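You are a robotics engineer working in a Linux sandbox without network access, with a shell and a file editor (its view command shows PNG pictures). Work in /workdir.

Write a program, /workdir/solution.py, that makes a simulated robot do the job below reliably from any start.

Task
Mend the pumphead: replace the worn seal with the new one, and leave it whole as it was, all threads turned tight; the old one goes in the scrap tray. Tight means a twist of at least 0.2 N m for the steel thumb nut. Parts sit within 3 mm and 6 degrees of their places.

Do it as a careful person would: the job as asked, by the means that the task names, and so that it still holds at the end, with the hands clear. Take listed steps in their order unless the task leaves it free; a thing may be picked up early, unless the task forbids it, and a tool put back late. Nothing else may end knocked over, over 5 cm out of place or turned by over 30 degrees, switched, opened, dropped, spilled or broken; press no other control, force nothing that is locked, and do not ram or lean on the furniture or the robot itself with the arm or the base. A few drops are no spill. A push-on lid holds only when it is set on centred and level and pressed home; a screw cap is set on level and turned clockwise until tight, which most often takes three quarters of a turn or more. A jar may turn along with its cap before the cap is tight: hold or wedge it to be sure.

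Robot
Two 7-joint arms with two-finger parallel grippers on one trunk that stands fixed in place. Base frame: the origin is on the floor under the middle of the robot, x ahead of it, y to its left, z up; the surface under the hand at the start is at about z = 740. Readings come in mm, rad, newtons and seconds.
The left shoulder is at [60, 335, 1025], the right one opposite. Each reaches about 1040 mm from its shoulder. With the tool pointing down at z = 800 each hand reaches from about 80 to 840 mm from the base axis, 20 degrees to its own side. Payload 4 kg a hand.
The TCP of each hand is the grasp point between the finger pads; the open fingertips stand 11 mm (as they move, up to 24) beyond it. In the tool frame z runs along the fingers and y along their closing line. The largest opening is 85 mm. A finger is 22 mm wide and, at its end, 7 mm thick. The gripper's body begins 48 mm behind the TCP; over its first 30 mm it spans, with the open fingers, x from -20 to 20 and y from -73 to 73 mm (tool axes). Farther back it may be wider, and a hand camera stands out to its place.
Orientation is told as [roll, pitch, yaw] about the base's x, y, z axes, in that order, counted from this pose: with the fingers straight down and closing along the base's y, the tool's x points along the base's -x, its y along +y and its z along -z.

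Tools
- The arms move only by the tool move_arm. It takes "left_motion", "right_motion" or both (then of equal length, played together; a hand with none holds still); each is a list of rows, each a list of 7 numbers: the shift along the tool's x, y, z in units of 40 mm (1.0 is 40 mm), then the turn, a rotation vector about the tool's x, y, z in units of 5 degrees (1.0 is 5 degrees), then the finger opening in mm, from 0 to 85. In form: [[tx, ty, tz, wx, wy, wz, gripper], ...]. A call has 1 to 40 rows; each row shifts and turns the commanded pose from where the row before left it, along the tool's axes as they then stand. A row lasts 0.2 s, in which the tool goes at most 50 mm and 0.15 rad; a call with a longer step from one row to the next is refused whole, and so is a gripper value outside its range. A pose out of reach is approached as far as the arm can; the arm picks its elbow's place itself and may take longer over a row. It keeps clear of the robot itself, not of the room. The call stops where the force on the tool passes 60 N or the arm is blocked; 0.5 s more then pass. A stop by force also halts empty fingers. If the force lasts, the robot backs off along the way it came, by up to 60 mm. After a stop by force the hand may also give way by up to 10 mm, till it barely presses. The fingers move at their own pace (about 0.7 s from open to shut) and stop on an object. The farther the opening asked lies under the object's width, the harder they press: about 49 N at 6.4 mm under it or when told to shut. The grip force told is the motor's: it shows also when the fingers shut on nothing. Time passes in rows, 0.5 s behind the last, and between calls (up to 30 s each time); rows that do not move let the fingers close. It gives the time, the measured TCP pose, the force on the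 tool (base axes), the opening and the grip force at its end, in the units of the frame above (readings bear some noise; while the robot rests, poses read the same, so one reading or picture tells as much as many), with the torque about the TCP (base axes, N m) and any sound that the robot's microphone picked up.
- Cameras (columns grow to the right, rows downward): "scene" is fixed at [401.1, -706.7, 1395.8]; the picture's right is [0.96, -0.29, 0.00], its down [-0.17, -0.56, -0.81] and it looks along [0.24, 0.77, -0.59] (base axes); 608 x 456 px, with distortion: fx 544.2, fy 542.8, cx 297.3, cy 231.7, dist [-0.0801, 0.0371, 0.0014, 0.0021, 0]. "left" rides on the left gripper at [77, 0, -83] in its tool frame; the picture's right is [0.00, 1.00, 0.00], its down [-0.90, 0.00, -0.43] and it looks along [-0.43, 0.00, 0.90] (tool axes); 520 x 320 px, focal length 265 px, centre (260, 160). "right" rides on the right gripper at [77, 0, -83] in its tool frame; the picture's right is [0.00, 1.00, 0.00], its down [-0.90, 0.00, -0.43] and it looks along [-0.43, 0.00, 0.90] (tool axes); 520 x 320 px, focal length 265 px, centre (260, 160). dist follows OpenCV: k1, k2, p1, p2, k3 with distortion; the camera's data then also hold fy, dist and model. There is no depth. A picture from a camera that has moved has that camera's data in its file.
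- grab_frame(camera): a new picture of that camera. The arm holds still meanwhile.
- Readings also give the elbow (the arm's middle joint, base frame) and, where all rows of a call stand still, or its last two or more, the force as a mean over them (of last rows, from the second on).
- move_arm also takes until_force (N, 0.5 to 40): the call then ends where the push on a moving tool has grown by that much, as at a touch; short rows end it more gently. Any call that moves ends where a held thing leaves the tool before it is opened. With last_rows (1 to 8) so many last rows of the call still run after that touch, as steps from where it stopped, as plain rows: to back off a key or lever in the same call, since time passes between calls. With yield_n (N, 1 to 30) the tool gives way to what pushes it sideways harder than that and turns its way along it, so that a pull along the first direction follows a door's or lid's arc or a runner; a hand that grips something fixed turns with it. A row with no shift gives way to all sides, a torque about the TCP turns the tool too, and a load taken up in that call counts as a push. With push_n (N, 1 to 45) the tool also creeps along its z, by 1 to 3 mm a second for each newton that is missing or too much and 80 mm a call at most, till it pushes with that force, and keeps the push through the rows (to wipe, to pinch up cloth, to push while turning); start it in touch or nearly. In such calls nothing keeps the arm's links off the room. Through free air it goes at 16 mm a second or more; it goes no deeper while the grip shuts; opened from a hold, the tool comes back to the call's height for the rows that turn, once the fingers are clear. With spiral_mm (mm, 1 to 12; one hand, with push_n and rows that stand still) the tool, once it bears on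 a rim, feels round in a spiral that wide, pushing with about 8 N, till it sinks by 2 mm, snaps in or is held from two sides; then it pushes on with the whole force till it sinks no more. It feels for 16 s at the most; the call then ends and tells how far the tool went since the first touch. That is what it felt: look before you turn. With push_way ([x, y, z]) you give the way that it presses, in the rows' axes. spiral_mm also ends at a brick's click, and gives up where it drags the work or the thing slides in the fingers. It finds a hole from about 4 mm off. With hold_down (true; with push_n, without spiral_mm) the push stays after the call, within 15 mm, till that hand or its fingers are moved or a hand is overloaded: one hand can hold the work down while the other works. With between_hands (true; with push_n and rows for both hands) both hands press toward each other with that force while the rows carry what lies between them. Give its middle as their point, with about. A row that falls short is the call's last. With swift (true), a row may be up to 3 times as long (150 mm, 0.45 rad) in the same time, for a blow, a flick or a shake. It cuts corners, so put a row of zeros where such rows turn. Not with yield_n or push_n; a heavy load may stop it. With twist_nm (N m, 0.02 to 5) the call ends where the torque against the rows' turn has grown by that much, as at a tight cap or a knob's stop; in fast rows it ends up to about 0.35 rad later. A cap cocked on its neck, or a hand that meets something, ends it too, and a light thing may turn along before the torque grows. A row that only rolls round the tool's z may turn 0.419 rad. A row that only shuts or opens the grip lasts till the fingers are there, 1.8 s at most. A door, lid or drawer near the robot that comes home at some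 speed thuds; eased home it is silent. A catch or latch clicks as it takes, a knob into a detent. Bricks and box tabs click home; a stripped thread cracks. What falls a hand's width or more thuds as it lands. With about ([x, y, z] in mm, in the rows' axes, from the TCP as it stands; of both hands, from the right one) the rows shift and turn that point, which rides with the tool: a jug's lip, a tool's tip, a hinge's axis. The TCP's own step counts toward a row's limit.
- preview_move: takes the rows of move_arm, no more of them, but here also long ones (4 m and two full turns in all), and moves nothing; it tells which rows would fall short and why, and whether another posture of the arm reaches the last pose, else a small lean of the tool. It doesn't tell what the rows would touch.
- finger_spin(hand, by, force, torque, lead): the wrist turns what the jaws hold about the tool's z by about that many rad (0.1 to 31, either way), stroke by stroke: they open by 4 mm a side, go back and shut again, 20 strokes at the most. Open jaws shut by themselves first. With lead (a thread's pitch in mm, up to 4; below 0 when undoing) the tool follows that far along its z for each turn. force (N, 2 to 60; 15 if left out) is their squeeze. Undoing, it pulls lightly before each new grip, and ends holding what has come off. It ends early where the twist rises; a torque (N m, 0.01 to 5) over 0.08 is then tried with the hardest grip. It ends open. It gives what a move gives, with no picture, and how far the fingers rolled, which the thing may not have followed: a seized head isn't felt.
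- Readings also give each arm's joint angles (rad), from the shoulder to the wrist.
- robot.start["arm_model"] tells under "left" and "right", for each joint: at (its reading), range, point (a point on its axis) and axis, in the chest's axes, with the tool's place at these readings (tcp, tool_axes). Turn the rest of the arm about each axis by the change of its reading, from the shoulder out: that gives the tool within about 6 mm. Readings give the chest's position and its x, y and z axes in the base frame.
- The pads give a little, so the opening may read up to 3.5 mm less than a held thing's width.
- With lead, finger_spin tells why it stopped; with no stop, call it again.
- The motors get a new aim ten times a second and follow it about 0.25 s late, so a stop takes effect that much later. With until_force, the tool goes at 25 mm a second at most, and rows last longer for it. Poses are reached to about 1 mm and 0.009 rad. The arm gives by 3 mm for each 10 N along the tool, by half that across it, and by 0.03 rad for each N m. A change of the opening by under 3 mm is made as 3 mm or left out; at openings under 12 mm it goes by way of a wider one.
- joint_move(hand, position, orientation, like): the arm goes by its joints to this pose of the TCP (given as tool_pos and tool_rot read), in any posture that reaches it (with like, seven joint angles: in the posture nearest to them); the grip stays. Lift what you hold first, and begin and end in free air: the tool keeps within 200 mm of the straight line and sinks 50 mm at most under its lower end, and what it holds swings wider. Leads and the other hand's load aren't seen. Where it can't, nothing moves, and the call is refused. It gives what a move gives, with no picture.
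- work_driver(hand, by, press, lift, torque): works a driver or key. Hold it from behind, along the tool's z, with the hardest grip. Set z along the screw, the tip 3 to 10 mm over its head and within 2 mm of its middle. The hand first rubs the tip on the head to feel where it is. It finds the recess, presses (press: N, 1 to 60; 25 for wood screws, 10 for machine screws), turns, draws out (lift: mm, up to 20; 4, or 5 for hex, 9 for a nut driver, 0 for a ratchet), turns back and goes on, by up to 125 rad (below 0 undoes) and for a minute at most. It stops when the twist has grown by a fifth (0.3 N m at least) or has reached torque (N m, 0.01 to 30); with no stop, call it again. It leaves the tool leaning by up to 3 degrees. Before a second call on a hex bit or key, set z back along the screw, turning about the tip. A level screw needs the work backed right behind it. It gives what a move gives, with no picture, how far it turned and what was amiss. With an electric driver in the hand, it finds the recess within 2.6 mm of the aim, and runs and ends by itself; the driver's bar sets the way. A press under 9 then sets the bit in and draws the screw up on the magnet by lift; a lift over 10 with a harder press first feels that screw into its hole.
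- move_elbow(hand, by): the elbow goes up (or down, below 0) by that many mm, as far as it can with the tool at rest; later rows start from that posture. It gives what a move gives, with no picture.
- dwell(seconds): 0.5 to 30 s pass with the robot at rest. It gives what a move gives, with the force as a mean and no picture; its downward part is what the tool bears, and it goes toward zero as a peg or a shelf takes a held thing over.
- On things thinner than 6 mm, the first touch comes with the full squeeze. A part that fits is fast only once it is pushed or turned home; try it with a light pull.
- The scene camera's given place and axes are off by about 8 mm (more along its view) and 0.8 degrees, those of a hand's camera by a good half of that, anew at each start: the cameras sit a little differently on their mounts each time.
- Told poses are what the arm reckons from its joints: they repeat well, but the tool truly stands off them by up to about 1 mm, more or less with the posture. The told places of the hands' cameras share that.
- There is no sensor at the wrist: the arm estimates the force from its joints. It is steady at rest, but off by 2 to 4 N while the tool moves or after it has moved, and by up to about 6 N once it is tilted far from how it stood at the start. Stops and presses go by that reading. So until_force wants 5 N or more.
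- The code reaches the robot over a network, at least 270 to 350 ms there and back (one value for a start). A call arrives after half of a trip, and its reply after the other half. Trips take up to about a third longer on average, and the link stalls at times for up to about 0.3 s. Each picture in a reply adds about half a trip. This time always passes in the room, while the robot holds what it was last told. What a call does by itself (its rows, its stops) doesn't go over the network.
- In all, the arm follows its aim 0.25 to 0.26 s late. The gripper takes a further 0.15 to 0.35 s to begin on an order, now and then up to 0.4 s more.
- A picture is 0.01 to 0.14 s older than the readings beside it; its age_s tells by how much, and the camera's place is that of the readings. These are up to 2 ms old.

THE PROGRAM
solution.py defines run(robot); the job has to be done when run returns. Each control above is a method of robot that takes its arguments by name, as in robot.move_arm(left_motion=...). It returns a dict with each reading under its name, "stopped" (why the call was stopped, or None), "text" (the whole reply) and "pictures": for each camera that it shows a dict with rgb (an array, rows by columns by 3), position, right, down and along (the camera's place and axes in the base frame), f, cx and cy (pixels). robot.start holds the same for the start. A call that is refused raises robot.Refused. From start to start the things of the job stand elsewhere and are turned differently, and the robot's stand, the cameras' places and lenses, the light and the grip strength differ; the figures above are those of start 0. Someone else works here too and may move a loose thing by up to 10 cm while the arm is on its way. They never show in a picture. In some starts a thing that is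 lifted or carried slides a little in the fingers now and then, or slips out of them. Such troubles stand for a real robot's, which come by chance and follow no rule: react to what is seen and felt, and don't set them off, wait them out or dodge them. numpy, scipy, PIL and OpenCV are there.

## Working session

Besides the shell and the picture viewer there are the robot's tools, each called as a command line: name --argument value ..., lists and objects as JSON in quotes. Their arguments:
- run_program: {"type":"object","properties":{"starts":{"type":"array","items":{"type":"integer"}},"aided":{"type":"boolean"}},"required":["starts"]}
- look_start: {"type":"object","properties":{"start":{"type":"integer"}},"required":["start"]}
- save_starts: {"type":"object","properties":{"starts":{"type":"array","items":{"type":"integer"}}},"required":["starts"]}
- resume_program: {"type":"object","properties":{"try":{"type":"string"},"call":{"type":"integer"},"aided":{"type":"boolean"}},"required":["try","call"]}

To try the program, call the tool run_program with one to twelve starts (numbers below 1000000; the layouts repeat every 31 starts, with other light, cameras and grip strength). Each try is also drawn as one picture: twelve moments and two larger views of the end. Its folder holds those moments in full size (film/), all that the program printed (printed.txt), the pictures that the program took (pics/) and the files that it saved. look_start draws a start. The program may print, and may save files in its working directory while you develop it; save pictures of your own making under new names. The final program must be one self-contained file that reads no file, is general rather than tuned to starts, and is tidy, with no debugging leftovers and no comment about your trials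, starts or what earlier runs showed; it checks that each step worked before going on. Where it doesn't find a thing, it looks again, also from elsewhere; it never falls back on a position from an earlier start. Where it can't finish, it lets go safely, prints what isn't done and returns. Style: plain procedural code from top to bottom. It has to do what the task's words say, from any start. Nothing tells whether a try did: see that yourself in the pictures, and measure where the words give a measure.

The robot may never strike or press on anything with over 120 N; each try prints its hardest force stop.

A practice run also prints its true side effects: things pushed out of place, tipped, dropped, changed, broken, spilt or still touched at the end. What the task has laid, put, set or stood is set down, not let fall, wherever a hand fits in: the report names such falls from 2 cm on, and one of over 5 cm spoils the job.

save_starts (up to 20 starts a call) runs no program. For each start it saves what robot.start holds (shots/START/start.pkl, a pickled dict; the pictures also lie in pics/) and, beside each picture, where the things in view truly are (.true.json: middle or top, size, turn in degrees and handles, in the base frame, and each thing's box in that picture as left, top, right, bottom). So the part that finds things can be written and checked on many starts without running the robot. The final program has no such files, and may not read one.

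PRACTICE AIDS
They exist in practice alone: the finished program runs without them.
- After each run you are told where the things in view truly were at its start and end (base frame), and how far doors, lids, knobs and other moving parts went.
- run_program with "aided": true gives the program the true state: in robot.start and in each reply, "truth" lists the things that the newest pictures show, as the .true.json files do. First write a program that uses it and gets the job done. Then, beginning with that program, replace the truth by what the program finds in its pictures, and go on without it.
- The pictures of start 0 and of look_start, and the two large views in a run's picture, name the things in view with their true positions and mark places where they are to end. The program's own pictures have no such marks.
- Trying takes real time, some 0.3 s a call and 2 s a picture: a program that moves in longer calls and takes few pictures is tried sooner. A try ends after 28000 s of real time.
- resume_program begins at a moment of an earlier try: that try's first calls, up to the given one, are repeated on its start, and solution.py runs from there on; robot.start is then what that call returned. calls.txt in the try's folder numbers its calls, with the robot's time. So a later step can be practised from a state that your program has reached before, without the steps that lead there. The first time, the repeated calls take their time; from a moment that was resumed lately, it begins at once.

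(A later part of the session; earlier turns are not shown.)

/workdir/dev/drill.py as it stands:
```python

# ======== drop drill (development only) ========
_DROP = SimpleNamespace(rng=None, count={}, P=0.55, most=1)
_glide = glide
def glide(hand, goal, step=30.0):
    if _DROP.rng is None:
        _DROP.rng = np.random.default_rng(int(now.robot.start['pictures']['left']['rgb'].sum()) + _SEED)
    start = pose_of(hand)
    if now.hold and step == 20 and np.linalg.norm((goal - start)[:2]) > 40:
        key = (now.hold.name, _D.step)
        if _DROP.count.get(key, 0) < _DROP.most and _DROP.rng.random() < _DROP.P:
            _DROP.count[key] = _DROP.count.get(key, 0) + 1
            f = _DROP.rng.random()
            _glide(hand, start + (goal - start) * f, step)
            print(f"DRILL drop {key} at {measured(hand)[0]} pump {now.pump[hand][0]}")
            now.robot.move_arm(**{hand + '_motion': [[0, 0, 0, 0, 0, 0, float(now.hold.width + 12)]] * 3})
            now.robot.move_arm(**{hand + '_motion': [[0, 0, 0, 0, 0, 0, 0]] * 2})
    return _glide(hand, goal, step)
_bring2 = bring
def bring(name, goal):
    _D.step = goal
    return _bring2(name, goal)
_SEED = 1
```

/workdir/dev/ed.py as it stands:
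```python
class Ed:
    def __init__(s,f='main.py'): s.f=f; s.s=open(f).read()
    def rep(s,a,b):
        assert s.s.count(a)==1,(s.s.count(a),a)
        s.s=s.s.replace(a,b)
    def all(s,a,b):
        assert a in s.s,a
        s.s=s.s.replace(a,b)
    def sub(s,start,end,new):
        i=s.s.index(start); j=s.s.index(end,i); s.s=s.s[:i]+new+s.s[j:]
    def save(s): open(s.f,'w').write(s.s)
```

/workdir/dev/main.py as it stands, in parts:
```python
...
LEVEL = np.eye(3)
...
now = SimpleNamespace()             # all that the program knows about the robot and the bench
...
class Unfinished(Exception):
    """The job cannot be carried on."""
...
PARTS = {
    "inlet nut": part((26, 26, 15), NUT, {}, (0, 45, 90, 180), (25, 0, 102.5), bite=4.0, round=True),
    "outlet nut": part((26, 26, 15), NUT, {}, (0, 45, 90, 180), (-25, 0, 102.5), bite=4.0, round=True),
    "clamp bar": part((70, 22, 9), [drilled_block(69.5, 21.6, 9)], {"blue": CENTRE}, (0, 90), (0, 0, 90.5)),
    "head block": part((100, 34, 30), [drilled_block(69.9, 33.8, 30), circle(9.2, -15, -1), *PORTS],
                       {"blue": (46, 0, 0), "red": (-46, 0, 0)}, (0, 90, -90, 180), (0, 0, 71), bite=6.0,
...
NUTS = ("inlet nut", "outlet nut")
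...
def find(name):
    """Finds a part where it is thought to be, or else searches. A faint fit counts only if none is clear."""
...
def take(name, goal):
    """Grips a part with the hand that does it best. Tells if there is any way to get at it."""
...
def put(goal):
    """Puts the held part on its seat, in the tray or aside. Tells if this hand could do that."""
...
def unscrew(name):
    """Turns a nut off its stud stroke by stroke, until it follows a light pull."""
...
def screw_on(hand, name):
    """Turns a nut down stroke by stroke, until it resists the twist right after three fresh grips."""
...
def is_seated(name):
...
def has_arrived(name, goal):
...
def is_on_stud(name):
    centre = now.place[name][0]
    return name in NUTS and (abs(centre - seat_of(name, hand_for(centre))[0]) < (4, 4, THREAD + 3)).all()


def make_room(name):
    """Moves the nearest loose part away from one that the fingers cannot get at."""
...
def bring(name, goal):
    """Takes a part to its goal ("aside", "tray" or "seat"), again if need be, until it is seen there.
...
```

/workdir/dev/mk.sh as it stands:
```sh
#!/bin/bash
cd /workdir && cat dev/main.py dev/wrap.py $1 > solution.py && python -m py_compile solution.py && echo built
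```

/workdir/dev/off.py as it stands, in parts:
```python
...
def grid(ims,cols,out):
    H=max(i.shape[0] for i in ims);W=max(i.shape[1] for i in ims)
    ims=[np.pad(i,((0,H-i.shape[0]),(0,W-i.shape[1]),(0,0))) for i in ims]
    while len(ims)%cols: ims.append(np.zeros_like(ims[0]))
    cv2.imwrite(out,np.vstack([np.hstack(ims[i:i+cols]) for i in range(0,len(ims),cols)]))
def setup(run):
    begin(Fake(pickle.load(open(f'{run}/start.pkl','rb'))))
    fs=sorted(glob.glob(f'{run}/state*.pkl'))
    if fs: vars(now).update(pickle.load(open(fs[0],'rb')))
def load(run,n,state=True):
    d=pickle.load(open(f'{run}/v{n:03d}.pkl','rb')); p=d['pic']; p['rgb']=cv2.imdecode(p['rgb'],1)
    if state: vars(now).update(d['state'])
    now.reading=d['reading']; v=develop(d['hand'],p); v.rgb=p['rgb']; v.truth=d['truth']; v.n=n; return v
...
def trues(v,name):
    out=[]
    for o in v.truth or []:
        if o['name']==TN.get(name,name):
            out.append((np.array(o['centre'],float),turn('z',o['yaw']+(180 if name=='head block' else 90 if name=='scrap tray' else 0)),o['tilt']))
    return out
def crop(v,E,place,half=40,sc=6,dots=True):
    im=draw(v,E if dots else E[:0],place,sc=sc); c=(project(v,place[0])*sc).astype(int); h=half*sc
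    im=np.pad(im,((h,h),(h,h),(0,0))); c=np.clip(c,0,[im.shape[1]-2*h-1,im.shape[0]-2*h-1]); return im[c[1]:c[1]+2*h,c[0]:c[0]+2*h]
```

```bash
cd /workdir; grep -v -E "^  fit|identify" runs/025_start27/printed.txt | cut -c1-170 | head -80
```

```text
== clamp bar -> seat at call 342, 1320s
   [343] 1328s l n=30 p=[ 451.3  460.2 1030.5] r=[-0.2  0.3 59.7] j7=2.49 F=[-0.4  0.5 -0.4] Tz=0.01 o=60.5 g=0.0   
   [344] 1332s r n=15 p=[547.   -8.1 851.3] r=[  0.    0.2 -58.4] j7=1.18 F=[0.  0.5 0.7] Tz=0.17 o=60.1 g=0.1   
   [345] picture right
  find: clamp bar [548.4  -8.  750.8] yaw -27.7 tilt 90/-118 TRUE [549.  -8. 751.] yaw 152.0 tilt 90 err [-0.6 -0.  -0.2] (0.2s cpu)
  plan_grasp: clamp bar left cost 16.50 pose [544.2 -16.  766.4  62.3  30. ] off [-0.  -0.  18.1] lean -60 facing 270 (0.0s cpu)
  plan_grasp: clamp bar right cost 16.97 pose [ 544.2  -16.   766.4 -297.7   30. ] off [-0.  -0.  18.1] lean -60 facing 270 (0.0s cpu)
  plan_release: clamp bar left seat None (0.0s cpu)
  plan_release: clamp bar right seat None (0.0s cpu)
   [346] 1338s r n=15 p=[ 450.3 -459.3 1029. ] r=[ -0.1   0.  -60. ] j7=2.11 F=[-0.8  0.1  0.8] Tz=0.2 o=60.1 g=0.0   
   [347] 1342s l n=16 p=[543.9 -15.3 798.5] r=[  0.1 -30.3  62.2] j7=1.08 F=[ 1.3  1.4 -0.2] Tz=-0.01 o=85.2 g=0.0   
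   [348] 1343s l n=2 p=[543.7 -15.1 799.1] r=[  0.  -30.1  62.2] j7=1.08 F=[1.6 1.6 1. ] Tz=0.04 o=85.2 g=0.0   
   [349] 1346s l n=14 p=[543.2 -15.7 766.3] r=[  0.  -30.1  62.2] j7=1.06 F=[1.8 1.5 0.3] Tz=0.23 o=85.2 g=0.0 {'until_force': 7.0}  
  lower: -0.1 (0.0s cpu)
   [350] 1349s l n=2 p=[543.2 -15.7 766.3] r=[  0.  -30.1  62.2] j7=1.06 F=[1.3 1.6 0.5] Tz=0.19 o=69.8 g=41.7   
  plan_release: clamp bar left seat None (0.0s cpu)
  plan_release: clamp bar left aside [526.8 -47.6 759.1 104.7 -45. ] (0.1s cpu)
   [351] 1351s l n=6 p=[543.5 -16.1 808.4] r=[  0.  -30.1  62.2] j7=1.09 F=[ 1.6  1.5 -0.3] Tz=-0.05 o=69.8 g=41.5   
   [352] 1354s l n=13 p=[526.6 -47.  808.4] r=[  0.3  45.1 104.5] j7=1.62 F=[-2.1 -0.9 -1.4] Tz=0.13 o=69.8 g=40.3   
   [353] 1355s l n=1 p=[525.8 -48.2 798.3] r=[  0.4  45.1 105.1] j7=1.62 F=[-2.   0.5 -0.6] Tz=0.11 o=69.8 g=40.1   
   [354] picture left
  measure_hold: clamp bar off [ 0.7  0.  21.4] lean -60.4 TRUE [531. -62. 784.] yaw -165.0 tilt 163 err [-1.3 -1.3 -0.3] (0.7s cpu)
  plan_release: clamp bar left aside [526.1 -44.9 761.1 104.7 -45. ] (0.1s cpu)
   [355] 1358s l n=1 p=[526.1 -47.8 800.2] r=[  0.3  45.1 105. ] j7=1.61 F=[-0.8 -1.3 -0.5] Tz=-0.04 o=69.8 g=40.4   
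   [356] 1359s l n=1 p=[526.1 -44.9 800.3] r=[  0.3  45.1 105. ] j7=1.62 F=[-0.6 -1.5 -0.4] Tz=-0.04 o=69.8 g=40.2   
   [357] 1364s l n=20 p=[525.5 -45.2 760.5] r=[ -0.1  45.4 104.6] j7=1.64 F=[-1.4  0.3 -0.6] Tz=0.08 o=69.8 g=40.7 {'until_force': 7.0} STOP stopped in row 19 (left hand)
  lower: -0.6 (0.0s cpu)
   [358] 1365s l n=2 p=[525.5 -45.2 760.9] r=[ -0.4  44.9 104.4] j7=1.64 F=[-2.1  0.   0.3] Tz=0.11 o=85.2 g=0.1   
   [359] 1367s l n=3 p=[525.9 -44.6 793.8] r=[ -0.4  44.9 104.5] j7=1.60 F=[-1.2 -0.6 -0.7] Tz=0.0 o=85.2 g=0.0   
   [360] 1372s l n=17 p=[ 452.1  458.9 1032.6] r=[ 0.1  0.  60.1] j7=2.27 F=[0.1 0.9 0.8] Tz=-0.12 o=85.2 g=0.0   
   [361] 1376s r n=13 p=[528.9 -60.9 844.1] r=[  0.1   0.  -61.9] j7=1.13 F=[0.1 0.8 0.1] Tz=0.23 o=60.1 g=0.1   
   [362] picture right
   [363] 1381s r n=10 p=[530.  -58.2 843.8] r=[  -0.3   -0.2 -132. ] j7=0.10 F=[-0.4  0.9  0.8] Tz=0.08 o=60.1 g=0.0   
   [364] picture right
  inspect: clamp bar q=0.59 g=0.313 [530.3 -58.5 744. ] yaw 14.4 tilt 0/0 from [530.4 -58.6 743.4] (3.7s cpu)
  find: clamp bar [530.3 -58.5 744. ] yaw 14.4 tilt 0/0 TRUE [531. -59. 744.] yaw -165.0 tilt 180 err [-0.7  0.5 -0. ] (4.8s cpu)
  plan_grasp: clamp bar left cost 0.09 pose [530.3 -58.5 765.7  14.4   0. ] off [ 0.   0.  21.7] lean 0 facing 0 (0.0s cpu)
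  plan_grasp: clamp bar right cost 0.07 pose [ 530.3  -58.5  765.7 -165.6    0. ] off [ 0.   0.  21.7] lean 0 facing 180 (0.0s cpu)
  plan_release: clamp bar left seat [636.5  49.  851.4  89.7   0. ] (0.0s cpu)
  plan_release: clamp bar right seat [637.5  50.3 851.4 -90.1   0. ] (0.0s cpu)
   [365] 1387s r n=5 p=[529.5 -58.7 796.6] r=[  -0.1   -0.3 -165.7] j7=-0.40 F=[-0.4  1.4  2.3] Tz=0.18 o=36.9 g=0.0   
   [366] 1388s r n=2 p=[529.9 -58.8 797.2] r=[  -0.1   -0.2 -165.6] j7=-0.40 F=[-0.4  1.3  2.5] Tz=0.18 o=36.9 g=0.1   
   [367] 1392s r n=13 p=[529.7 -58.5 765. ] r=[   0.1    0.2 -165.6] j7=-0.41 F=[-0.2  0.3  1.9] Tz=0.33 o=36.9 g=0.0 {'until_force': 7.0}  
  lower: -0.7 (0.0s cpu)
   [368] 1394s r n=2 p=[529.8 -58.4 765.5] r=[   0.1    0.2 -165.6] j7=-0.41 F=[-0.2  0.2  1.8] Tz=0.3 o=0.0 g=33.7   
   [369] 1396s r n=2 p=[529.8 -58.4 765.5] r=[   0.1    0.2 -165.6] j7=-0.41 F=[-0.3  0.2  1.9] Tz=0.29 o=36.9 g=0.1   
The clamp bar: the fingers did not close on it.
   [370] 1397s r n=3 p=[529.9 -58.3 801.4] r=[   0.1    0.2 -165.6] j7=-0.40 F=[-1.1  1.1 -1.7] Tz=0.09 o=36.9 g=0.0   
   [371] 1399s r n=2 p=[530.1 -58.7 843.9] r=[   0.1    0.2 -162.1] j7=-0.34 F=[-0.7  0.3  0.5] Tz=0.15 o=60.1 g=0.1   
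   [372] picture right
   [373] 1402s r n=3 p=[468.2 -28.6 844.9] r=[  -0.1    0.  -145.6] j7=-0.22 F=[-0.4  0.4  0.9] Tz=0.22 o=60.1 g=0.1   
   [374] picture right
  inspect: clamp bar q=0.62 g=0.273 [468.8 -28.3 745. ] yaw 18.7 tilt 0/0 from [468.4 -28.4 744.6] (3.5s cpu)
  find: clamp bar [468.8 -28.3 745. ] yaw 18.7 tilt 0/0 TRUE [469. -29. 744.] yaw -161.0 tilt 180 err [-0.2  0.7  1. ] (4.7s cpu)
  plan_grasp: clamp bar left cost 0.08 pose [468.8 -28.3 766.8  18.7   0. ] off [ 0.   0.  21.7] lean 0 facing 0 (0.0s cpu)
  plan_grasp: clamp bar right cost 0.03 pose [ 468.8  -28.3  766.8 -161.3    0. ] off [ 0.   0.  21.7] lean 0 facing 180 (0.0s cpu)
  plan_release: clamp bar left seat [636.5  49.  851.4  89.7   0. ] (0.0s cpu)
  plan_release: clamp bar right seat [637.5  50.3 851.4 -90.1   0. ] (0.0s cpu)
   [375] 1408s r n=3 p=[468.8 -28.1 796.9] r=[   0.    -0.1 -161.3] j7=-0.45 F=[-1.9  0.8  1.2] Tz=0.24 o=36.9 g=0.0   
   [376] 1409s r n=2 p=[469.  -28.3 797. ] r=[   0.    -0.1 -161.2] j7=-0.45 F=[-1.7  0.8  1.3] Tz=0.24 o=36.9 g=0.1   
   [377] 1412s r n=13 p=[469.2 -28.3 767.1] r=[   0.    -0.1 -161.2] j7=-0.46 F=[-0.6  1.4  1.7] Tz=0.3 o=36.9 g=0.0 {'until_force': 7.0}  
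  lower: 0.3 (0.0s cpu)
   [378] 1414s r n=2 p=[468.9 -28.5 766.9] r=[   0.    -0.1 -161.2] j7=-0.46 F=[-0.7  1.3  1.8] Tz=0.26 o=21.7 g=42.3   
  plan_release: clamp bar right seat [637.5  50.3 851.4 -90.1   0. ] (0.0s cpu)
   [379] 1418s r n=15 p=[468.6 -28.2 882.7] r=[   0.    -0.1 -161.2] j7=-0.44 F=[ 1.1 -0.3 -1. ] Tz=0.23 o=21.7 g=41.8   
   [380] 1421s r n=11 p=[637.5  50.5 881.7] r=[  0.2   0.  -90. ] j7=0.87 F=[-1.7  0.5 -0.3] Tz=0.13 o=21.7 g=41.6   
   [381] picture right
  measure_hold: clamp bar off [ 0.3 -0.  21.7] lean 0.0 TRUE [638.  50. 860.] yaw -90.0 tilt 180 err [-0.4  0.8 -0. ] (0.6s cpu)
  track_pump: [637.5  50.3 739.2] yaw 89.9 tilt 0/0 TRUE [([638.0, 50.0, 789.0], -89.0)] (0.2s cpu)
  plan_release: clamp bar right seat [637.5  50.  851.4 -90.1   0. ] (0.0s cpu)
   [382] 1424s r n=1 p=[637.7  50.  882. ] r=[  0.2   0.1 -90.2] j7=0.87 F=[-1.6  0.3  0.2] Tz=0.19 o=21.7 g=42.1   
   [383] 1427s r n=15 p=[637.8  50.1 852.6] r=[ -0.2   0.1 -90.2] j7=0.86 F=[-0.7  0.5  2.3] Tz=0.15 o=21.7 g=41.7 {'until_force': 7.0} STOP stopped in row 15 (right hand
  lower: 1.2 (0.0s cpu)
   [384] 1429s r n=5 p=[637.5  50.4 852.6] r=[  0.2   0.1 -90.2] j7=0.85 F=[-0.9  0.8  2.1] Tz=0.16 o=21.7 g=41.4 {'until_force': 8} STOP stopped in row 5 (right hand): t
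  lower: 1.2 (0.0s cpu)
   [385] 1431s r n=2 p=[637.6  49.3 852.8] r=[  0.2   0.1 -90.1] j7=0.85 F=[-1.1  1.1  1.1] Tz=0.11 o=36.9 g=0.0   
   [386] 1432s r n=2 p=[638.1  50.3 879.1] r=[ -0.2   0.2 -90.1] j7=0.88 F=[-0.1  0.1 -0.7] Tz=0.08 o=36.9 g=0.1   
   [387] 1437s r n=17 p=[ 451.3 -459.8 1032.2] r=[  0.   -0.3 -60. ] j7=2.19 F=[-0.5  2.1  0.9] Tz=0.1 o=36.9 g=0.1   
   [388] 1442s l n=14 p=[638.3  51.5 931.4] r=[ 0.   0.1 56.3] j7=1.55 F=[-0.7  0.5 -0.2] Tz=-0.04 o=60.5 g=0.1   
   [389] picture left
```

```bash
cd /workdir; python dev/mkres.py 024_start24 274 'bring("head block","seat")'
```

```text
built
```

resume_program --try "runs/024_start24" --call 274 --aided true

```text
start 24: the program ran to its end; ended at 1345 s after 100 calls; force stops 0; side effects: none; picture: runs/026_start24/film.png
truly, at the start (base frame, mm): wash housing middle [638.0, 50.0, 789.0], turned -90.0 degrees; seal middle [464.0, 236.0, 744.0], turned 76.0 degrees; steel head block middle [638.0, 50.0, 811.0], turned -90.0 degrees; clamp bar middle [638.0, 50.0, 830.0], turned -90.0 degrees; steel thumb nut middle [638.0, 75.0, 842.0], turned -90.0 degrees; steel thumb nut middle [638.0, 25.0, 842.0], turned -90.0 degrees; scrap top [651.0, -174.0, 744.0], turned -95.0 degrees; dark parts board middle [664.0, 263.0, 746.0], turned -97.0 degrees; scrap tray middle [651.0, -174.0, 751.0], turned -95.0 degrees
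truly, at the end (base frame, mm): wash housing middle [639.0, 50.0, 789.0], turned -90.0 degrees; steel head block middle [639.0, 50.0, 811.0], turned -90.0 degrees; clamp bar middle [595.0, 6.0, 752.0], turned -87.0 degrees; steel thumb nut middle [539.0, 79.0, 747.0], turned 26.0 degrees; steel thumb nut middle [540.0, 20.0, 747.0], turned 135.0 degrees; dark parts board middle [664.0, 263.0, 746.0], turned -97.0 degrees; scrap tray middle [651.0, -175.0, 751.0], turned -95.0 degrees; pump leaflet middle [916.0, 46.0, 873.0], turned -91.0 degrees; manifold lid middle [638.0, -760.0, 768.0], turned 180.0 degrees
                                                                                                                                                                                                                                                                                                                                                                                                                                                                                                                                                                                                                                                                                                                                                                                                                                                                                                                                                                                                                                                                                                                                                                                                                                                                                                                                                                                                                                                                                                                                                                                                                                                                                                                                                                                                                                                 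                                                                                                                                                                                                                                                                                                                                                                                                                                                                                                                                                                                                                                                                                                                                                 .
```

```bash
cd /workdir; grep -E "^(==|The|Stop|Trace|  find|  inspect|  plan_|  measure|  lower)" runs/026_start24/printed.txt | cut -c1-170; cat > /tmp/a.py <<'E'
import sys; sys.path.insert(0,'/workdir/dev')
from off import *
ims=[]
setup('runs/024_start27')
for run,n in (('runs/025_start27',362),('runs/025_start27',374),('runs/025_start27',389),('runs/024_start27',189),('runs/024_start28',180),('runs/024_start27',345)):
    try: v=load(run,n)
    except Exception as e: print(e); continue
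    t=trues(v,'clamp bar')[0]; print(t[2])
    ims.append(crop(v,PARTS['clamp bar'].edges,t[:2],half=70,sc=4,dots=False))
grid(ims,3,'/tmp/a.png')
E
python /tmp/a.py
```

```text
== head block -> seat at call 274, 704s
  inspect: head block q=0.40 g=0.132 [339.2 -38.7 756.9] yaw 95.1 tilt 90/-175 from [339.3 -39.3 755.5] (13.2s cpu)
  inspect: head block None from [654.8  -1.7 766.3] (42.4s cpu)
  inspect: head block None from [644.5  -7.5 780.8] (26.6s cpu)
  inspect: head block q=0.39 g=0.126 [339.2 -38.6 756.7] yaw 95.0 tilt 90/-175 from [339.1 -39.  756. ] (13.8s cpu)
  inspect: head block q=0.34 g=0.130 [338.7 -38.2 757.9] yaw 94.8 tilt 90/-175 from [340.  -38.9 754.2] (11.7s cpu)
  inspect: head block q=0.37 g=0.115 [339.2 -38.5 757.2] yaw 95.3 tilt 90/-175 from [339.5 -38.3 756.5] (13.0s cpu)
  inspect: head block q=0.41 g=0.151 [338.6 -38.6 756.5] yaw 94.7 tilt 90/-175 from [338.5 -38.5 756.2] (13.3s cpu)
  find: head block [338.6 -38.6 756.5] yaw 94.7 tilt 90/-175 TRUE [339. -38. 757.] yaw -85.0 tilt 90 err [-0.4 -0.6 -0.5] (419.9s cpu)
  plan_grasp: head block left cost 16.61 pose [326.6 -39.6 777.4   4.7  30. ] off [-0.  -0.  24.1] lean -60 facing 90 (0.0s cpu)
  plan_grasp: head block right cost 18.30 pose [326.6 -39.6 777.4   4.7  30. ] off [-0.  -0.  24.1] lean -60 facing 90 (0.0s cpu)
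  plan_release: head block left seat None (0.0s cpu)
  plan_release: head block right seat None (0.0s cpu)
  lower: 0.6 (0.0s cpu)
  plan_release: head block left seat None (0.0s cpu)
  plan_release: head block left aside [426.4 -35.6 775.1  15.  -45. ] (0.1s cpu)
  measure_hold: head block off [-1.3 -0.  24.1] lean -60.0 TRUE [409. -40. 795.] yaw -75.0 tilt 15 err [ 1.7 -0.   0.5] (1.4s cpu)
  plan_release: head block left aside [444.  -31.9 776.   30.  -45. ] (0.1s cpu)
  lower: 0.8 (0.0s cpu)
  inspect: head block q=0.45 g=0.177 [429.9 -40.1 754.6] yaw 120.1 tilt 0/0 from [429.8 -40.1 754.5] (13.8s cpu)
  find: head block [429.9 -40.1 754.6] yaw 120.1 tilt 0/0 TRUE [430. -40. 755.] yaw -60.0 tilt 0 err [-0.1 -0.1 -0.4] (17.9s cpu)
  plan_grasp: head block left cost 0.12 pose [429.9 -40.1 771.7 120.1   0. ] off [ 0.   0.  17.1] lean 0 facing 0 (0.0s cpu)
  plan_grasp: head block right cost 0.13 pose [429.9 -40.1 771.7 -59.9   0. ] off [ 0.   0.  17.1] lean 0 facing 180 (0.0s cpu)
  plan_release: head block left seat [639.5  50.1 827.3  90.    0. ] (0.0s cpu)
  plan_release: head block right seat [637.6  50.2 827.3 -90.    0. ] (0.0s cpu)
  lower: 0.5 (0.0s cpu)
  plan_release: head block right seat [637.6  50.2 827.3 -90.    0. ] (0.0s cpu)
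  measure_hold: head block off [ 0.1  0.  17.1] lean 0.0 TRUE [639.  50. 872.] yaw -90.0 tilt 0 err [-1.4  0.2  0.6] (1.3s cpu)
  plan_release: head block right seat [637.6  50.  827.3 -90.    0. ] (0.0s cpu)
  lower: 1.0 (0.0s cpu)
  lower: 1.0 (0.0s cpu)
  find: head block [639.8  50.  810.2] yaw 89.8 tilt 0/0 TRUE [639.  50. 811.] yaw -90.0 tilt 0 err [ 0.8  0.  -0.8] (0.6s cpu)
180
180
180
90
0
90
```

View /tmp/a.png

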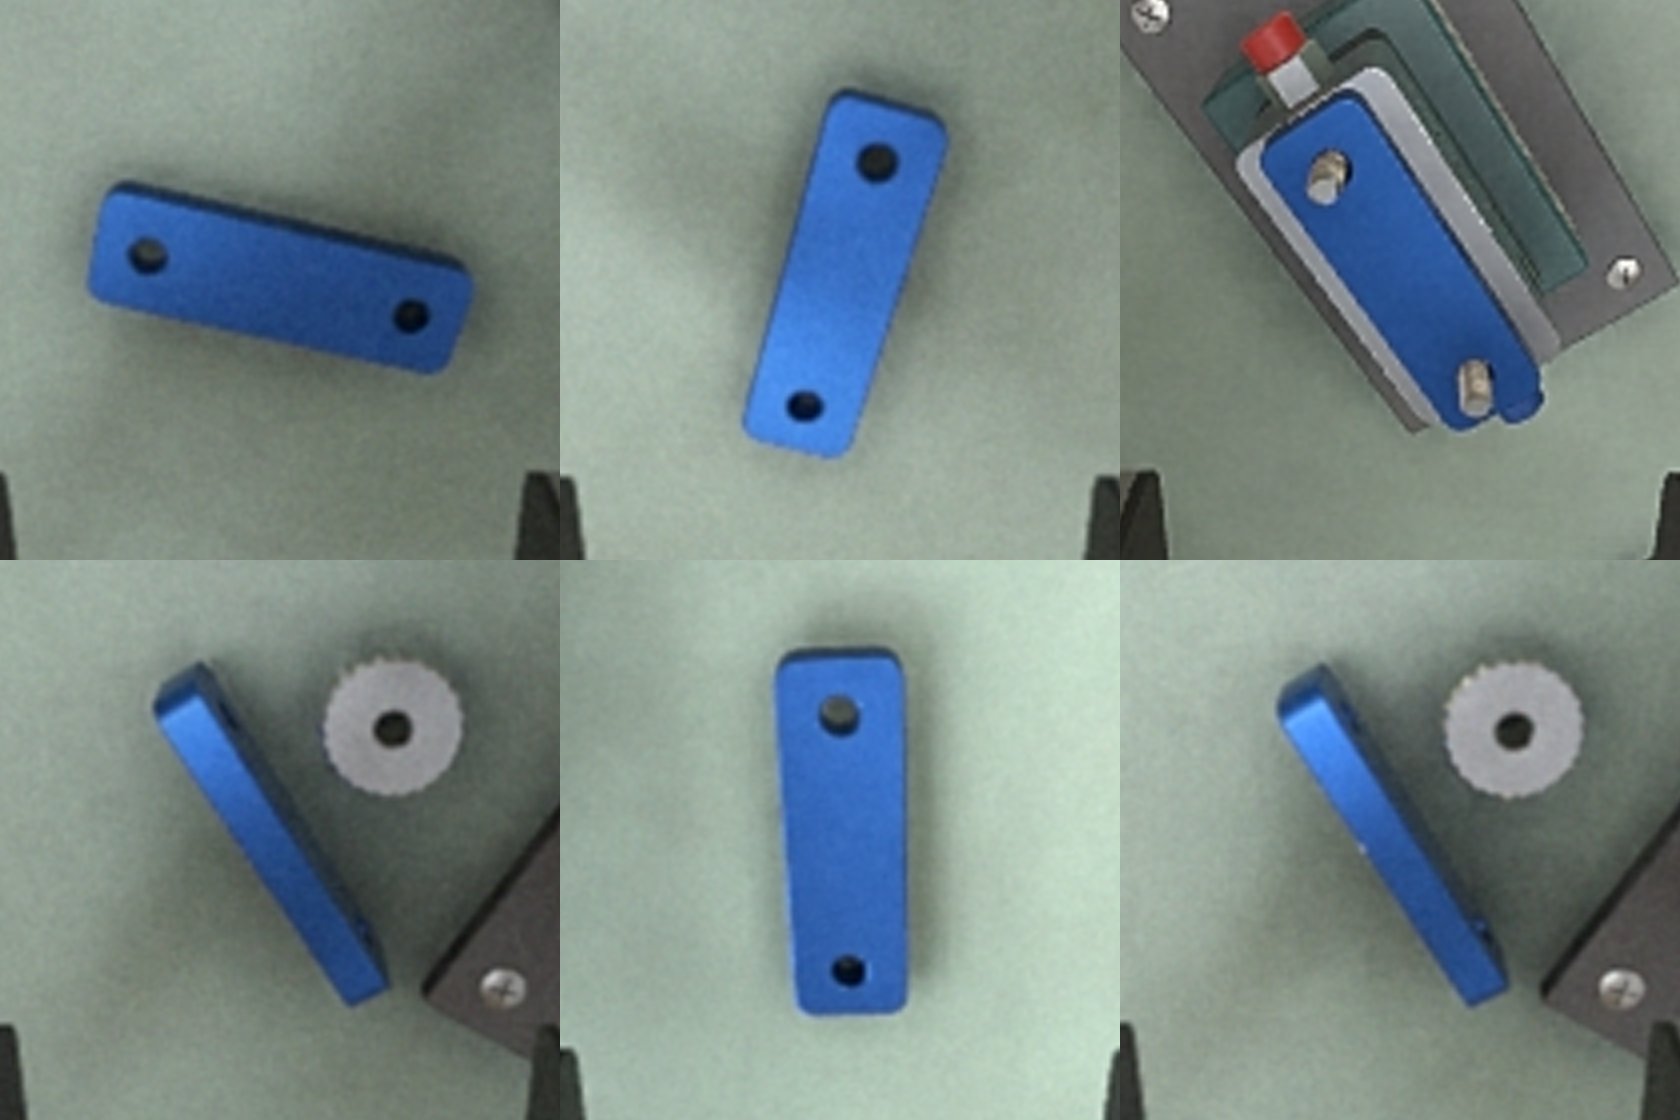

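```bash
cd /workdir; grep -B2 "inspect: head" runs/026_start24/printed.txt | cut -c1-120; cd dev; cat > /tmp/e.py <<'E'
from ed import Ed
e=Ed()
e.rep('''    return found if found.quality > 0.2 and found.gain > 0.1 else None''','''    if name == "head block":  # more of its edges are hidden in any view
        found.gain *= 1.25
    return found if found.quality > 0.2 and found.gain > 0.1 else None''')
e.save()
E
PYTHONPATH=. python /tmp/e.py; cd ..; python dev/mkres.py 024_start29 273 'bring("head block","seat")'
```

```text
  fit: spread (1, 1, 2, 4, 4, 2) q=0.40 g=0.132 [339.2 -38.7 756.9] yaw 95.1 tilt 90/-175 (0.3s cpu)
  fit: spread (2, 2, 4, 0, 0, 2) q=0.19 g=0.041 [338.  -38.8 756.5] yaw 94.6 tilt 0/0 (0.3s cpu)
  inspect: head block q=0.40 g=0.132 [339.2 -38.7 756.9] yaw 95.1 tilt 90/-175 from [339.3 -39.3 755.5] (13.2s cpu)
--
  fit: spread (1, 1, 2, 4, 4, 2) q=0.19 g=0.041 [597.5  36.1 804.2] yaw -89.7 tilt 88/-180 (0.3s cpu)
  fit: spread (2, 2, 4, 0, 0, 2) q=0.14 g=0.011 [599.   37.5 805.3] yaw -90.3 tilt 0/0 (0.3s cpu)
  inspect: head block None from [654.8  -1.7 766.3] (42.4s cpu)
--
  fit: spread (1, 1, 2, 4, 4, 2) q=0.18 g=0.034 [652.7  -9.5 762.9] yaw -179.5 tilt 82/-89 (0.3s cpu)
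  fit: spread (2, 2, 4, 0, 0, 2) q=0.16 g=0.019 [652.6  -7.1 758.6] yaw -180.0 tilt 0/0 (0.3s cpu)
  inspect: head block None from [644.5  -7.5 780.8] (26.6s cpu)
--
  fit: spread (1, 1, 2, 4, 4, 2) q=0.39 g=0.126 [339.2 -38.6 756.7] yaw 95.0 tilt 90/-175 (0.3s cpu)
  fit: spread (2, 2, 4, 0, 0, 2) q=0.19 g=0.040 [340.8 -38.1 757.3] yaw 94.9 tilt 0/0 (0.3s cpu)
  inspect: head block q=0.39 g=0.126 [339.2 -38.6 756.7] yaw 95.0 tilt 90/-175 from [339.1 -39.  756. ] (13.8s cpu)
--
  fit: spread (1, 1, 2, 4, 4, 2) q=0.34 g=0.130 [338.7 -38.2 757.9] yaw 94.8 tilt 90/-175 (0.3s cpu)
  fit: spread (2, 2, 4, 0, 0, 2) q=0.20 g=0.040 [340.5 -38.2 758.5] yaw 94.7 tilt 0/0 (0.3s cpu)
  inspect: head block q=0.34 g=0.130 [338.7 -38.2 757.9] yaw 94.8 tilt 90/-175 from [340.  -38.9 754.2] (11.7s cpu)
--
  fit: spread (1, 1, 2, 4, 4, 2) q=0.37 g=0.115 [339.2 -38.5 757.2] yaw 95.3 tilt 90/-175 (0.3s cpu)
  fit: spread (2, 2, 4, 0, 0, 2) q=0.18 g=0.039 [340.9 -38.5 752.7] yaw 94.9 tilt 0/0 (0.3s cpu)
  inspect: head block q=0.37 g=0.115 [339.2 -38.5 757.2] yaw 95.3 tilt 90/-175 from [339.5 -38.3 756.5] (13.0s cpu)
--
  fit: spread (1, 1, 2, 4, 4, 2) q=0.41 g=0.151 [338.6 -38.6 756.5] yaw 94.7 tilt 90/-175 (0.3s cpu)
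  fit: spread (2, 2, 4, 0, 0, 2) q=0.20 g=0.052 [339.9 -38.5 756.6] yaw 94.0 tilt 0/0 (0.3s cpu)
  inspect: head block q=0.41 g=0.151 [338.6 -38.6 756.5] yaw 94.7 tilt 90/-175 from [338.5 -38.5 756.2] (13.3s cpu)
--
  fit: spread (1, 1, 2, 4, 4, 2) q=0.45 g=0.177 [429.9 -40.1 754.6] yaw 120.0 tilt 0/-153 (0.3s cpu)
  fit: spread (2, 2, 4, 0, 0, 2) q=0.45 g=0.177 [429.9 -40.1 754.6] yaw 120.1 tilt 0/0 (0.3s cpu)
  inspect: head block q=0.45 g=0.177 [429.9 -40.1 754.6] yaw 120.1 tilt 0/0 from [429.8 -40.1 754.5] (13.8s cpu)
built
```

resume_program --try "runs/024_start29" --call 273 --aided true

```text
start 29: the program ran to its end; ended at 1063 s after 79 calls; force stops 0; side effects: none; picture: runs/027_start29/film.png
truly, at the start (base frame, mm): wash housing middle [688.0, 0.0, 789.0], turned -90.0 degrees; seal middle [500.0, 293.0, 744.0], turned -52.0 degrees; steel head block middle [688.0, 0.0, 811.0], turned -90.0 degrees; clamp bar middle [688.0, 0.0, 830.0], turned -90.0 degrees; steel thumb nut middle [688.0, 25.0, 842.0], turned -90.0 degrees; steel thumb nut middle [688.0, -25.0, 842.0], turned -90.0 degrees; scrap top [714.0, -142.0, 744.0], turned -79.0 degrees; scrap tray middle [714.0, -142.0, 751.0], turned -79.0 degrees; dark parts board middle [713.0, 203.0, 746.0], turned -80.0 degrees
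truly, at the end (base frame, mm): wash housing middle [688.0, 0.0, 789.0], turned -90.0 degrees; steel head block middle [689.0, 0.0, 811.0], turned -90.0 degrees; clamp bar middle [560.0, 71.0, 744.0], turned -90.0 degrees; steel thumb nut middle [625.0, 88.0, 747.0], turned -98.0 degrees; worn seal middle [715.0, -142.0, 748.0], turned -85.0 degrees; scrap top [714.0, -142.0, 744.0], turned -79.0 degrees; scrap tray middle [714.0, -142.0, 751.0], turned -79.0 degrees; pump leaflet middle [945.0, 24.0, 873.0], turned -91.0 degrees; dark parts board middle [713.0, 203.0, 746.0], turned -80.0 degrees; red fitting middle [502.0, 637.0, 747.0], turned 90.0 degrees
                                                                                                                                                                                                                                                                                                                                                                                                                                                                                                                                                                                                                                                                                                                                                                                                                                                                                                                                                                                                                                                                                                                                                                                                                                                                                                                                                                                                                                                                                                                                                                                                                                                                                                                                                                                                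                                                                                                                                                                                                                                                                                                                                                                                                                                                                                                                                                                                                                                                                                                                                                                                                  .
```

```bash
cd /workdir; grep -E "^(==|The|Stop|Trace|  find|  inspect|  plan_|  measure|  lower)" runs/027_start29/printed.txt | grep -v "seat None" | cut -c1-170
```

```text
== head block -> seat at call 273, 744s
  inspect: head block q=0.48 g=0.273 [606.7  -4.9 754.7] yaw 130.6 tilt 179/-27 from [606.8  -4.5 755.8] (2.9s cpu)
  find: head block [606.7  -4.9 754.7] yaw 130.6 tilt 179/-27 TRUE [606.  -5. 755.] yaw -50.0 tilt 180 err [ 0.7  0.1 -0.3] (89.6s cpu)
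  plan_grasp: head block left cost 70.83 pose [597.6 -12.8 775.6  40.6  30. ] off [ 0.   0.  24.1] lean -150 facing 90 (0.0s cpu)
  plan_grasp: head block right cost 71.09 pose [ 593.8  -16.   771.8 -139.4  -45. ] off [-0.  -0.  24.1] lean 135 facing 270 (0.0s cpu)
  lower: -0.4 (0.0s cpu)
  plan_release: head block right aside [ 493.   -18.4  780.8 -104.7   30. ] (0.1s cpu)
  measure_hold: head block off [ 0.4  0.  24.1] lean 135.5 TRUE [490. -30. 798.] yaw -15.0 tilt 105 err [0.1 0.3 0.6] (1.5s cpu)
  plan_release: head block right aside [ 493.   -18.7  781.  -104.7   30. ] (0.1s cpu)
  lower: 0.4 (0.0s cpu)
  inspect: head block q=0.37 g=0.179 [491.2 -26.5 757.1] yaw 165.4 tilt 89/-105 from [491.3 -26.4 757.3] (14.0s cpu)
  find: head block [491.2 -26.5 757.1] yaw 165.4 tilt 89/-105 TRUE [491. -26. 757.] yaw -15.0 tilt 90 err [ 0.2 -0.5  0.1] (22.6s cpu)
  plan_grasp: head block left cost 16.13 pose [488.2 -38.2 777.9  75.4  30. ] off [-0.  -0.  24.1] lean -59 facing 90 (0.0s cpu)
  plan_grasp: head block right cost 16.25 pose [ 486.9  -43.   774.1 -104.6  -45. ] off [-0.   0.  24.1] lean 44 facing 270 (0.0s cpu)
  lower: -0.2 (0.0s cpu)
  plan_release: head block right aside [ 493.   -28.4  779.2 -104.7   30. ] (0.1s cpu)
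  measure_hold: head block off [-0.5 -0.  24.1] lean 44.3 TRUE [489. -40. 797.] yaw -15.0 tilt 15 err [ 0.8 -0.1 -0. ] (1.4s cpu)
  plan_release: head block right aside [ 493.2  -17.9  778.9 -104.7   30. ] (0.1s cpu)
  lower: 1.0 (0.0s cpu)
  inspect: head block q=0.45 g=0.225 [490.7 -28.8 756. ] yaw 166.1 tilt 0/0 from [490.5 -29.2 755.6] (14.4s cpu)
  find: head block [490.7 -28.8 756. ] yaw 166.1 tilt 0/0 TRUE [490. -29. 755.] yaw -14.0 tilt 0 err [0.7 0.2 1. ] (23.3s cpu)
  plan_grasp: head block left cost 0.15 pose [490.7 -28.8 773.1 -13.9   0. ] off [ 0.   0.  17.1] lean 0 facing 180 (0.0s cpu)
  plan_grasp: head block right cost 0.03 pose [ 490.7  -28.8  773.1 -193.9    0. ] off [ 0.   0.  17.1] lean 0 facing 0 (0.0s cpu)
  plan_release: head block left seat [689.2  -0.2 827.7 269.9   0. ] (0.0s cpu)
  plan_release: head block right seat [ 688.9   -0.3  827.7 -269.7    0. ] (0.0s cpu)
  lower: 0.2 (0.0s cpu)
  plan_release: head block right seat [ 688.9   -0.3  827.7 -269.7    0. ] (0.0s cpu)
  measure_hold: head block off [-0.3 -0.  18.8] lean -0.8 TRUE [689.   1. 869.] yaw -90.0 tilt 0 err [-0.4 -0.4  0.3] (1.3s cpu)
  plan_release: head block right seat [ 688.9   -0.4  829.3 -269.7   -0.8] (0.0s cpu)
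  lower: 0.6 (0.0s cpu)
  lower: 1.0 (0.0s cpu)
  find: head block [689.6  -0.4 810.6] yaw 90.8 tilt 0/0 TRUE [689.   0. 811.] yaw -90.0 tilt 0 err [ 0.6 -0.4 -0.4] (0.6s cpu)
```

```bash
cd /workdir/dev; cat > /tmp/e.py <<'E'
from ed import Ed
e=Ed()
e.rep("bite=2.3, round=False, body=None):","bite=2.3, circular=False, body=None):")
e.rep("edges[:, 0] if round else","edges[:, 0] if circular else")
e.rep("round=round, body=body)","circular=circular, body=body)")
e.all("round=True","circular=True")
e.all("thing.round","thing.circular")
e.all("PARTS[name].round","PARTS[name].circular")
e.rep('''        now.place[name] = (best.place[0] if best else np.array([500, 0, now.table + 5]),
                           best.place[1] if best and name == "scrap tray" else LEVEL)
''','''        centre, axes = best.place if best else now.pump[near]  # if unseen, it is sought from the pump outward
        now.place[name] = centre, axes if name == "scrap tray" else LEVEL
''')
e.rep('''    now.failed.append(pose)
    now.sure.discard(name)
''','''    now.failed.append(pose)
    now.sure.discard(name)
    now.done.discard(name)
''')
e.rep("    now.tight.discard(name)\n    now.sure.discard(name)\n","    now.sure.discard(name)\n    now.done.discard(name)\n")
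e.rep("    now.tight.add(name)\n","")
e.rep('''        screw_on(hand, name)
    return True
''','''        screw_on(hand, name)
    if goal != "aside":
        now.done.add(name)
    return True
''')
e.rep("        return is_seated(name) and (name not in NUTS or name in now.tight)\n","        return is_seated(name)\n")
e.sub("    set_down = False\n    for _ in range(14):","def withdraw",'''    for _ in range(14):
        try:
            if now.hold:
                put("aside")
            if goal == "tray":
                find("scrap tray")
            find(name)
            if has_arrived(name, goal) and (goal == "aside" or name in now.done):
                return
            if is_on_stud(name):
                unscrew(name)
            elif not take(name, goal):
                if has_arrived(name, goal):
                    return
                make_room(name)
                continue
            if not put(goal) and not put("aside"):
                raise Unfinished(f"there is no room for the {name}")
        except Mishap as mishap:
            print(f"The {name}: {mishap}.")
    raise Unfinished(f"the {name} could not be brought to its place")


''')
e.rep('''    now.pump, now.place, now.failed, now.tight, now.sure = {}, {}, [], set(), set()
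''','''    now.pump, now.place = {}, {}  # the pump's place as each hand sees it, and the places of the parts
    now.sure = set()              # parts that have not been disturbed since they were seen or set down
    now.done = set()              # parts that a hand has set down at their goal, and tightened there
    now.failed = []               # poses at which taking or putting went wrong
''')
e.rep('''            steps.pop(0)
''','''            steps.pop(0)
        steps = [("worn seal", "tray")]
        bring(*steps[0])  # a last look that it still lies there
''')
e.save()
E
PYTHONPATH=. python /tmp/e.py; python -c "import main"; awk 'length>120' main.py; sed -i 's/^_SEED = 1/_SEED = 2/' drill.py; sed -i 's/\.round\b/.circular/g' b1.py; sed -i 's/np.circular/np.round/g' b1.py;  ./mk.sh dev/drill.py
```

```text
built
```

run_program --starts '[34,35,37,40,41,44]' --aided true

```text
start 34: the program ran to its end; ended at 627 s after 232 calls; force stops 0; side effects: ph nut1 on the floor; ph worn was dropped, not set down; picture: runs/028_start34/film.png
truly, at the start (base frame, mm): wash housing middle [638.0, 150.0, 789.0], turned -90.0 degrees; seal middle [745.0, 174.0, 744.0], turned 38.0 degrees; steel head block middle [638.0, 150.0, 811.0], turned -90.0 degrees; clamp bar middle [638.0, 150.0, 830.0], turned -90.0 degrees; steel thumb nut middle [638.0, 175.0, 842.0], turned -90.0 degrees; steel thumb nut middle [638.0, 125.0, 842.0], turned -90.0 degrees; scrap top [672.0, -69.0, 744.0], turned -54.0 degrees; dark parts board middle [535.0, 334.0, 746.0], turned -85.0 degrees; scrap tray middle [672.0, -69.0, 751.0], turned -54.0 degrees
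truly, at the end (base frame, mm): wash housing middle [638.0, 150.0, 789.0], turned -90.0 degrees; backup ring middle [638.0, 150.0, 800.0], turned -90.0 degrees; seal middle [745.0, 174.0, 744.0], turned 38.0 degrees; steel head block middle [445.0, 123.0, 755.0], turned -90.0 degrees; clamp bar middle [531.0, 40.0, 744.0], turned -90.0 degrees; steel thumb nut middle [540.0, 172.0, 747.0], turned -86.0 degrees; worn seal middle [666.0, -7.0, 749.0], turned -142.0 degrees; scrap top [672.0, -69.0, 744.0], turned -54.0 degrees; dark parts board middle [535.0, 334.0, 746.0], turned -85.0 degrees; manifold lid middle [638.0, -660.0, 768.0], turned 180.0 degrees
                                                                                                                                                                                                                                                                                                                                                                                                                                                                                                                                                                                                                                                                                                                                                                                                                                                                                                                                                                                                                                                                                                                                                                                                                                                                                                                                                                                                                                                                                                                                                                                                                                                                                                                                                                                                  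                                                                                                                                                                                                                                                                                                                                                                                                                                                                                                                                                                                                                                                                                                                                                                                                .

start 35: the program ran to its end; ended at 1936 s after 564 calls; force stops 0; side effects: none; picture: runs/028_start35/film.png
truly, at the start (base frame, mm): wash housing middle [638.0, 50.0, 789.0], turned -90.0 degrees; seal middle [682.0, 241.0, 752.0], turned -39.0 degrees; steel head block middle [638.0, 50.0, 811.0], turned -90.0 degrees; clamp bar middle [638.0, 50.0, 830.0], turned -90.0 degrees; steel thumb nut middle [638.0, 75.0, 842.0], turned -90.0 degrees; steel thumb nut middle [638.0, 25.0, 842.0], turned -90.0 degrees; scrap top [611.0, -171.0, 744.0], turned -86.0 degrees; dark parts board middle [664.0, 295.0, 746.0], turned -107.0 degrees; scrap tray middle [611.0, -171.0, 751.0], turned -86.0 degrees
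truly, at the end (base frame, mm): wash housing middle [639.0, 50.0, 789.0], turned -90.0 degrees; steel head block middle [638.0, 51.0, 811.0], turned -90.0 degrees; clamp bar middle [566.0, 71.0, 744.0], turned -110.0 degrees; steel thumb nut middle [571.0, -18.0, 747.0], turned 137.0 degrees; worn seal middle [612.0, -170.0, 748.0], turned 74.0 degrees; scrap top [611.0, -171.0, 744.0], turned -86.0 degrees; red fitting middle [452.0, 687.0, 747.0], turned 90.0 degrees; dark parts board middle [664.0, 295.0, 746.0], turned -107.0 degrees; scrap tray middle [611.0, -171.0, 751.0], turned -86.0 degrees; manifold lid middle [638.0, -760.0, 768.0], turned -180.0 degrees
                                                                                                                                                                                                                                                                                                                                                                                                                                                                                                                                                                                                                                                                                                                                                                                                                                                                                                                                                                                                                                                                                                                                                                                                                                                                                                                                                                                                                                                                                                                                                                                                                                                                                                                                                                                         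                                                                                                                                                                                                                                                                                                                                                                                                                                                                                                                                                                                                                                                                                                                                                                                                         .

start 37: the program ran to its end; ended at 616 s after 238 calls; force stops 0; side effects: ph worn was dropped, not set down; picture: runs/028_start37/film.png
truly, at the start (base frame, mm): wash housing middle [638.0, -100.0, 789.0], turned -90.0 degrees; seal middle [707.0, 6.0, 744.0], turned 85.0 degrees; steel head block middle [638.0, -100.0, 811.0], turned -90.0 degrees; clamp bar middle [638.0, -100.0, 830.0], turned -90.0 degrees; steel thumb nut middle [638.0, -75.0, 842.0], turned -90.0 degrees; steel thumb nut middle [638.0, -125.0, 842.0], turned -90.0 degrees; scrap top [671.0, -249.0, 744.0], turned -87.0 degrees; dark parts board middle [590.0, 113.0, 746.0], turned -93.0 degrees; scrap tray middle [671.0, -249.0, 751.0], turned -87.0 degrees
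truly, at the end (base frame, mm): wash housing middle [638.0, -100.0, 789.0], turned -89.0 degrees; seal middle [707.0, 6.0, 744.0], turned 85.0 degrees; steel head block middle [443.0, -100.0, 755.0], turned -85.0 degrees; clamp bar middle [519.0, -219.0, 744.0], turned -90.0 degrees; scrap top [671.0, -249.0, 744.0], turned -87.0 degrees; scrap tray middle [671.0, -249.0, 751.0], turned -87.0 degrees
                                                                                                                                                                                                                                                                                                                                                                                                                                                                                                                                                                                                                                                                                                                                                                                                                                                                                                                                                                                                                                                                                                                                                                                                                                                                                                                                                                                                                                                                                                                                                                                                                                                                                                                                                                                                                                                                                                                                                                                                                                                                        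                                                                                                                                                                                                                                                                                                                                                                                                                                                                                                                          .

start 40: the program ran to its end; ended at 793 s after 308 calls; force stops 0; side effects: none; picture: runs/028_start40/film.png
truly, at the start (base frame, mm): wash housing middle [638.0, 50.0, 789.0], turned -90.0 degrees; seal middle [587.0, 36.0, 749.0], turned 87.0 degrees; steel head block middle [638.0, 50.0, 811.0], turned -90.0 degrees; clamp bar middle [638.0, 50.0, 830.0], turned -90.0 degrees; steel thumb nut middle [638.0, 75.0, 842.0], turned -90.0 degrees; steel thumb nut middle [638.0, 25.0, 842.0], turned -90.0 degrees; scrap top [611.0, -88.0, 744.0], turned -88.0 degrees; dark parts board middle [506.0, 282.0, 746.0], turned -128.0 degrees; scrap tray middle [611.0, -88.0, 751.0], turned -88.0 degrees
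truly, at the end (base frame, mm): wash housing middle [638.0, 50.0, 789.0], turned -90.0 degrees; steel head block middle [638.0, 51.0, 811.0], turned -90.0 degrees; clamp bar middle [638.0, 50.0, 831.0], turned -90.0 degrees; steel thumb nut middle [560.0, 85.0, 747.0], turned -130.0 degrees; steel thumb nut middle [586.0, -36.0, 753.0], turned 156.0 degrees; worn seal middle [612.0, -92.0, 748.0], turned -83.0 degrees; scrap top [612.0, -93.0, 744.0], turned -87.0 degrees; dark parts board middle [506.0, 282.0, 746.0], turned -128.0 degrees; manifold lid middle [638.0, -760.0, 768.0], turned -180.0 degrees
                                                                                                                                                                                                                                                                                                                                                                                                                                                                                                                                                                                                                                                                                                                                                                                                                                                                                                                                                                                                                                                                                                                                                                                                                                                                                                                                                                                                                                                                                                                                                                                                                                                                                                                                                                                                                                                      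                                                                                                                                                                                                                                                                                                                                                                                                                                                                                                                                                                                                                                                                                                                                            .

start 41: the program ran to its end; ended at 1088 s after 419 calls; force stops 0; side effects: none; picture: runs/028_start41/film.png
truly, at the start (base frame, mm): wash housing middle [688.0, -100.0, 789.0], turned -90.0 degrees; seal middle [644.0, -111.0, 752.0], turned 69.0 degrees; steel head block middle [688.0, -100.0, 811.0], turned -90.0 degrees; clamp bar middle [688.0, -100.0, 830.0], turned -90.0 degrees; steel thumb nut middle [688.0, -75.0, 842.0], turned -90.0 degrees; steel thumb nut middle [688.0, -125.0, 842.0], turned -90.0 degrees; scrap top [658.0, -276.0, 744.0], turned -60.0 degrees; scrap tray middle [658.0, -276.0, 751.0], turned -60.0 degrees; dark parts board middle [711.0, 136.0, 746.0], turned -98.0 degrees
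truly, at the end (base frame, mm): wash housing middle [688.0, -100.0, 789.0], turned -90.0 degrees; seal middle [688.0, -100.0, 808.0], turned -5.0 degrees; steel head block middle [688.0, -99.0, 811.0], turned -90.0 degrees; clamp bar middle [593.0, -56.0, 744.0], turned -97.0 degrees; steel thumb nut middle [617.0, -73.0, 747.0], turned -41.0 degrees; steel thumb nut middle [591.0, -130.0, 747.0], turned -88.0 degrees; worn seal middle [658.0, -275.0, 748.0], turned -69.0 degrees; scrap top [658.0, -276.0, 744.0], turned -60.0 degrees; scrap tray middle [658.0, -276.0, 751.0], turned -60.0 degrees
                                                                                                                                                                                                                                                                                                                                                                                                                                                                                                                                                                                                                                                                                                                                                                                                                                                                                                                                                                                                                                                                                                                                                                                                                                                                                                                                                                                                                                                                                                                                                                                                                                                                                                                                                                                                                                                               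                                                                                                                                                                                                                                                                                                                                                                                                                                                                                                                                                                                                                                                                                                                                   .

start 44: the program ran to its end; ended at 2764 s after 907 calls; force stops 0; side effects: none; picture: runs/028_start44/film.png
truly, at the start (base frame, mm): wash housing middle [638.0, -100.0, 789.0], turned -90.0 degrees; seal middle [555.0, 207.0, 749.0], turned -116.0 degrees; steel head block middle [638.0, -100.0, 811.0], turned -90.0 degrees; clamp bar middle [638.0, -100.0, 830.0], turned -90.0 degrees; steel thumb nut middle [638.0, -75.0, 842.0], turned -90.0 degrees; steel thumb nut middle [638.0, -125.0, 842.0], turned -90.0 degrees; scrap top [594.0, -271.0, 744.0], turned -105.0 degrees; scrap tray middle [594.0, -271.0, 751.0], turned -105.0 degrees; dark parts board middle [659.0, 133.0, 746.0], turned -91.0 degrees
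truly, at the end (base frame, mm): wash housing middle [638.0, -100.0, 789.0], turned -90.0 degrees; steel head block middle [639.0, -100.0, 811.0], turned -90.0 degrees; clamp bar middle [638.0, -100.0, 830.0], turned -90.0 degrees; steel thumb nut middle [638.0, -75.0, 842.0], turned -51.0 degrees; steel thumb nut middle [638.0, -125.0, 842.0], turned -163.0 degrees; worn seal middle [595.0, -270.0, 748.0], turned -84.0 degrees; scrap top [594.0, -271.0, 744.0], turned -105.0 degrees; red fitting middle [452.0, 537.0, 747.0], turned 90.0 degrees; scrap tray middle [594.0, -271.0, 751.0], turned -105.0 degrees
                                                                                                                                                                                                                                                                                                                                                                                                                                                                                                                                                                                                                                                                                                                                                                                                                                                                                                                                                                                                                                                                                                                                                                                                                                                                                                                                                                                                                                                                                                                                                                                                                                                                                                                                                                                                                                                    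                                                                                                                                                                                                                                                                                                                                                                                                                                                                                                                                                                                                                                                                                                                                              .
```

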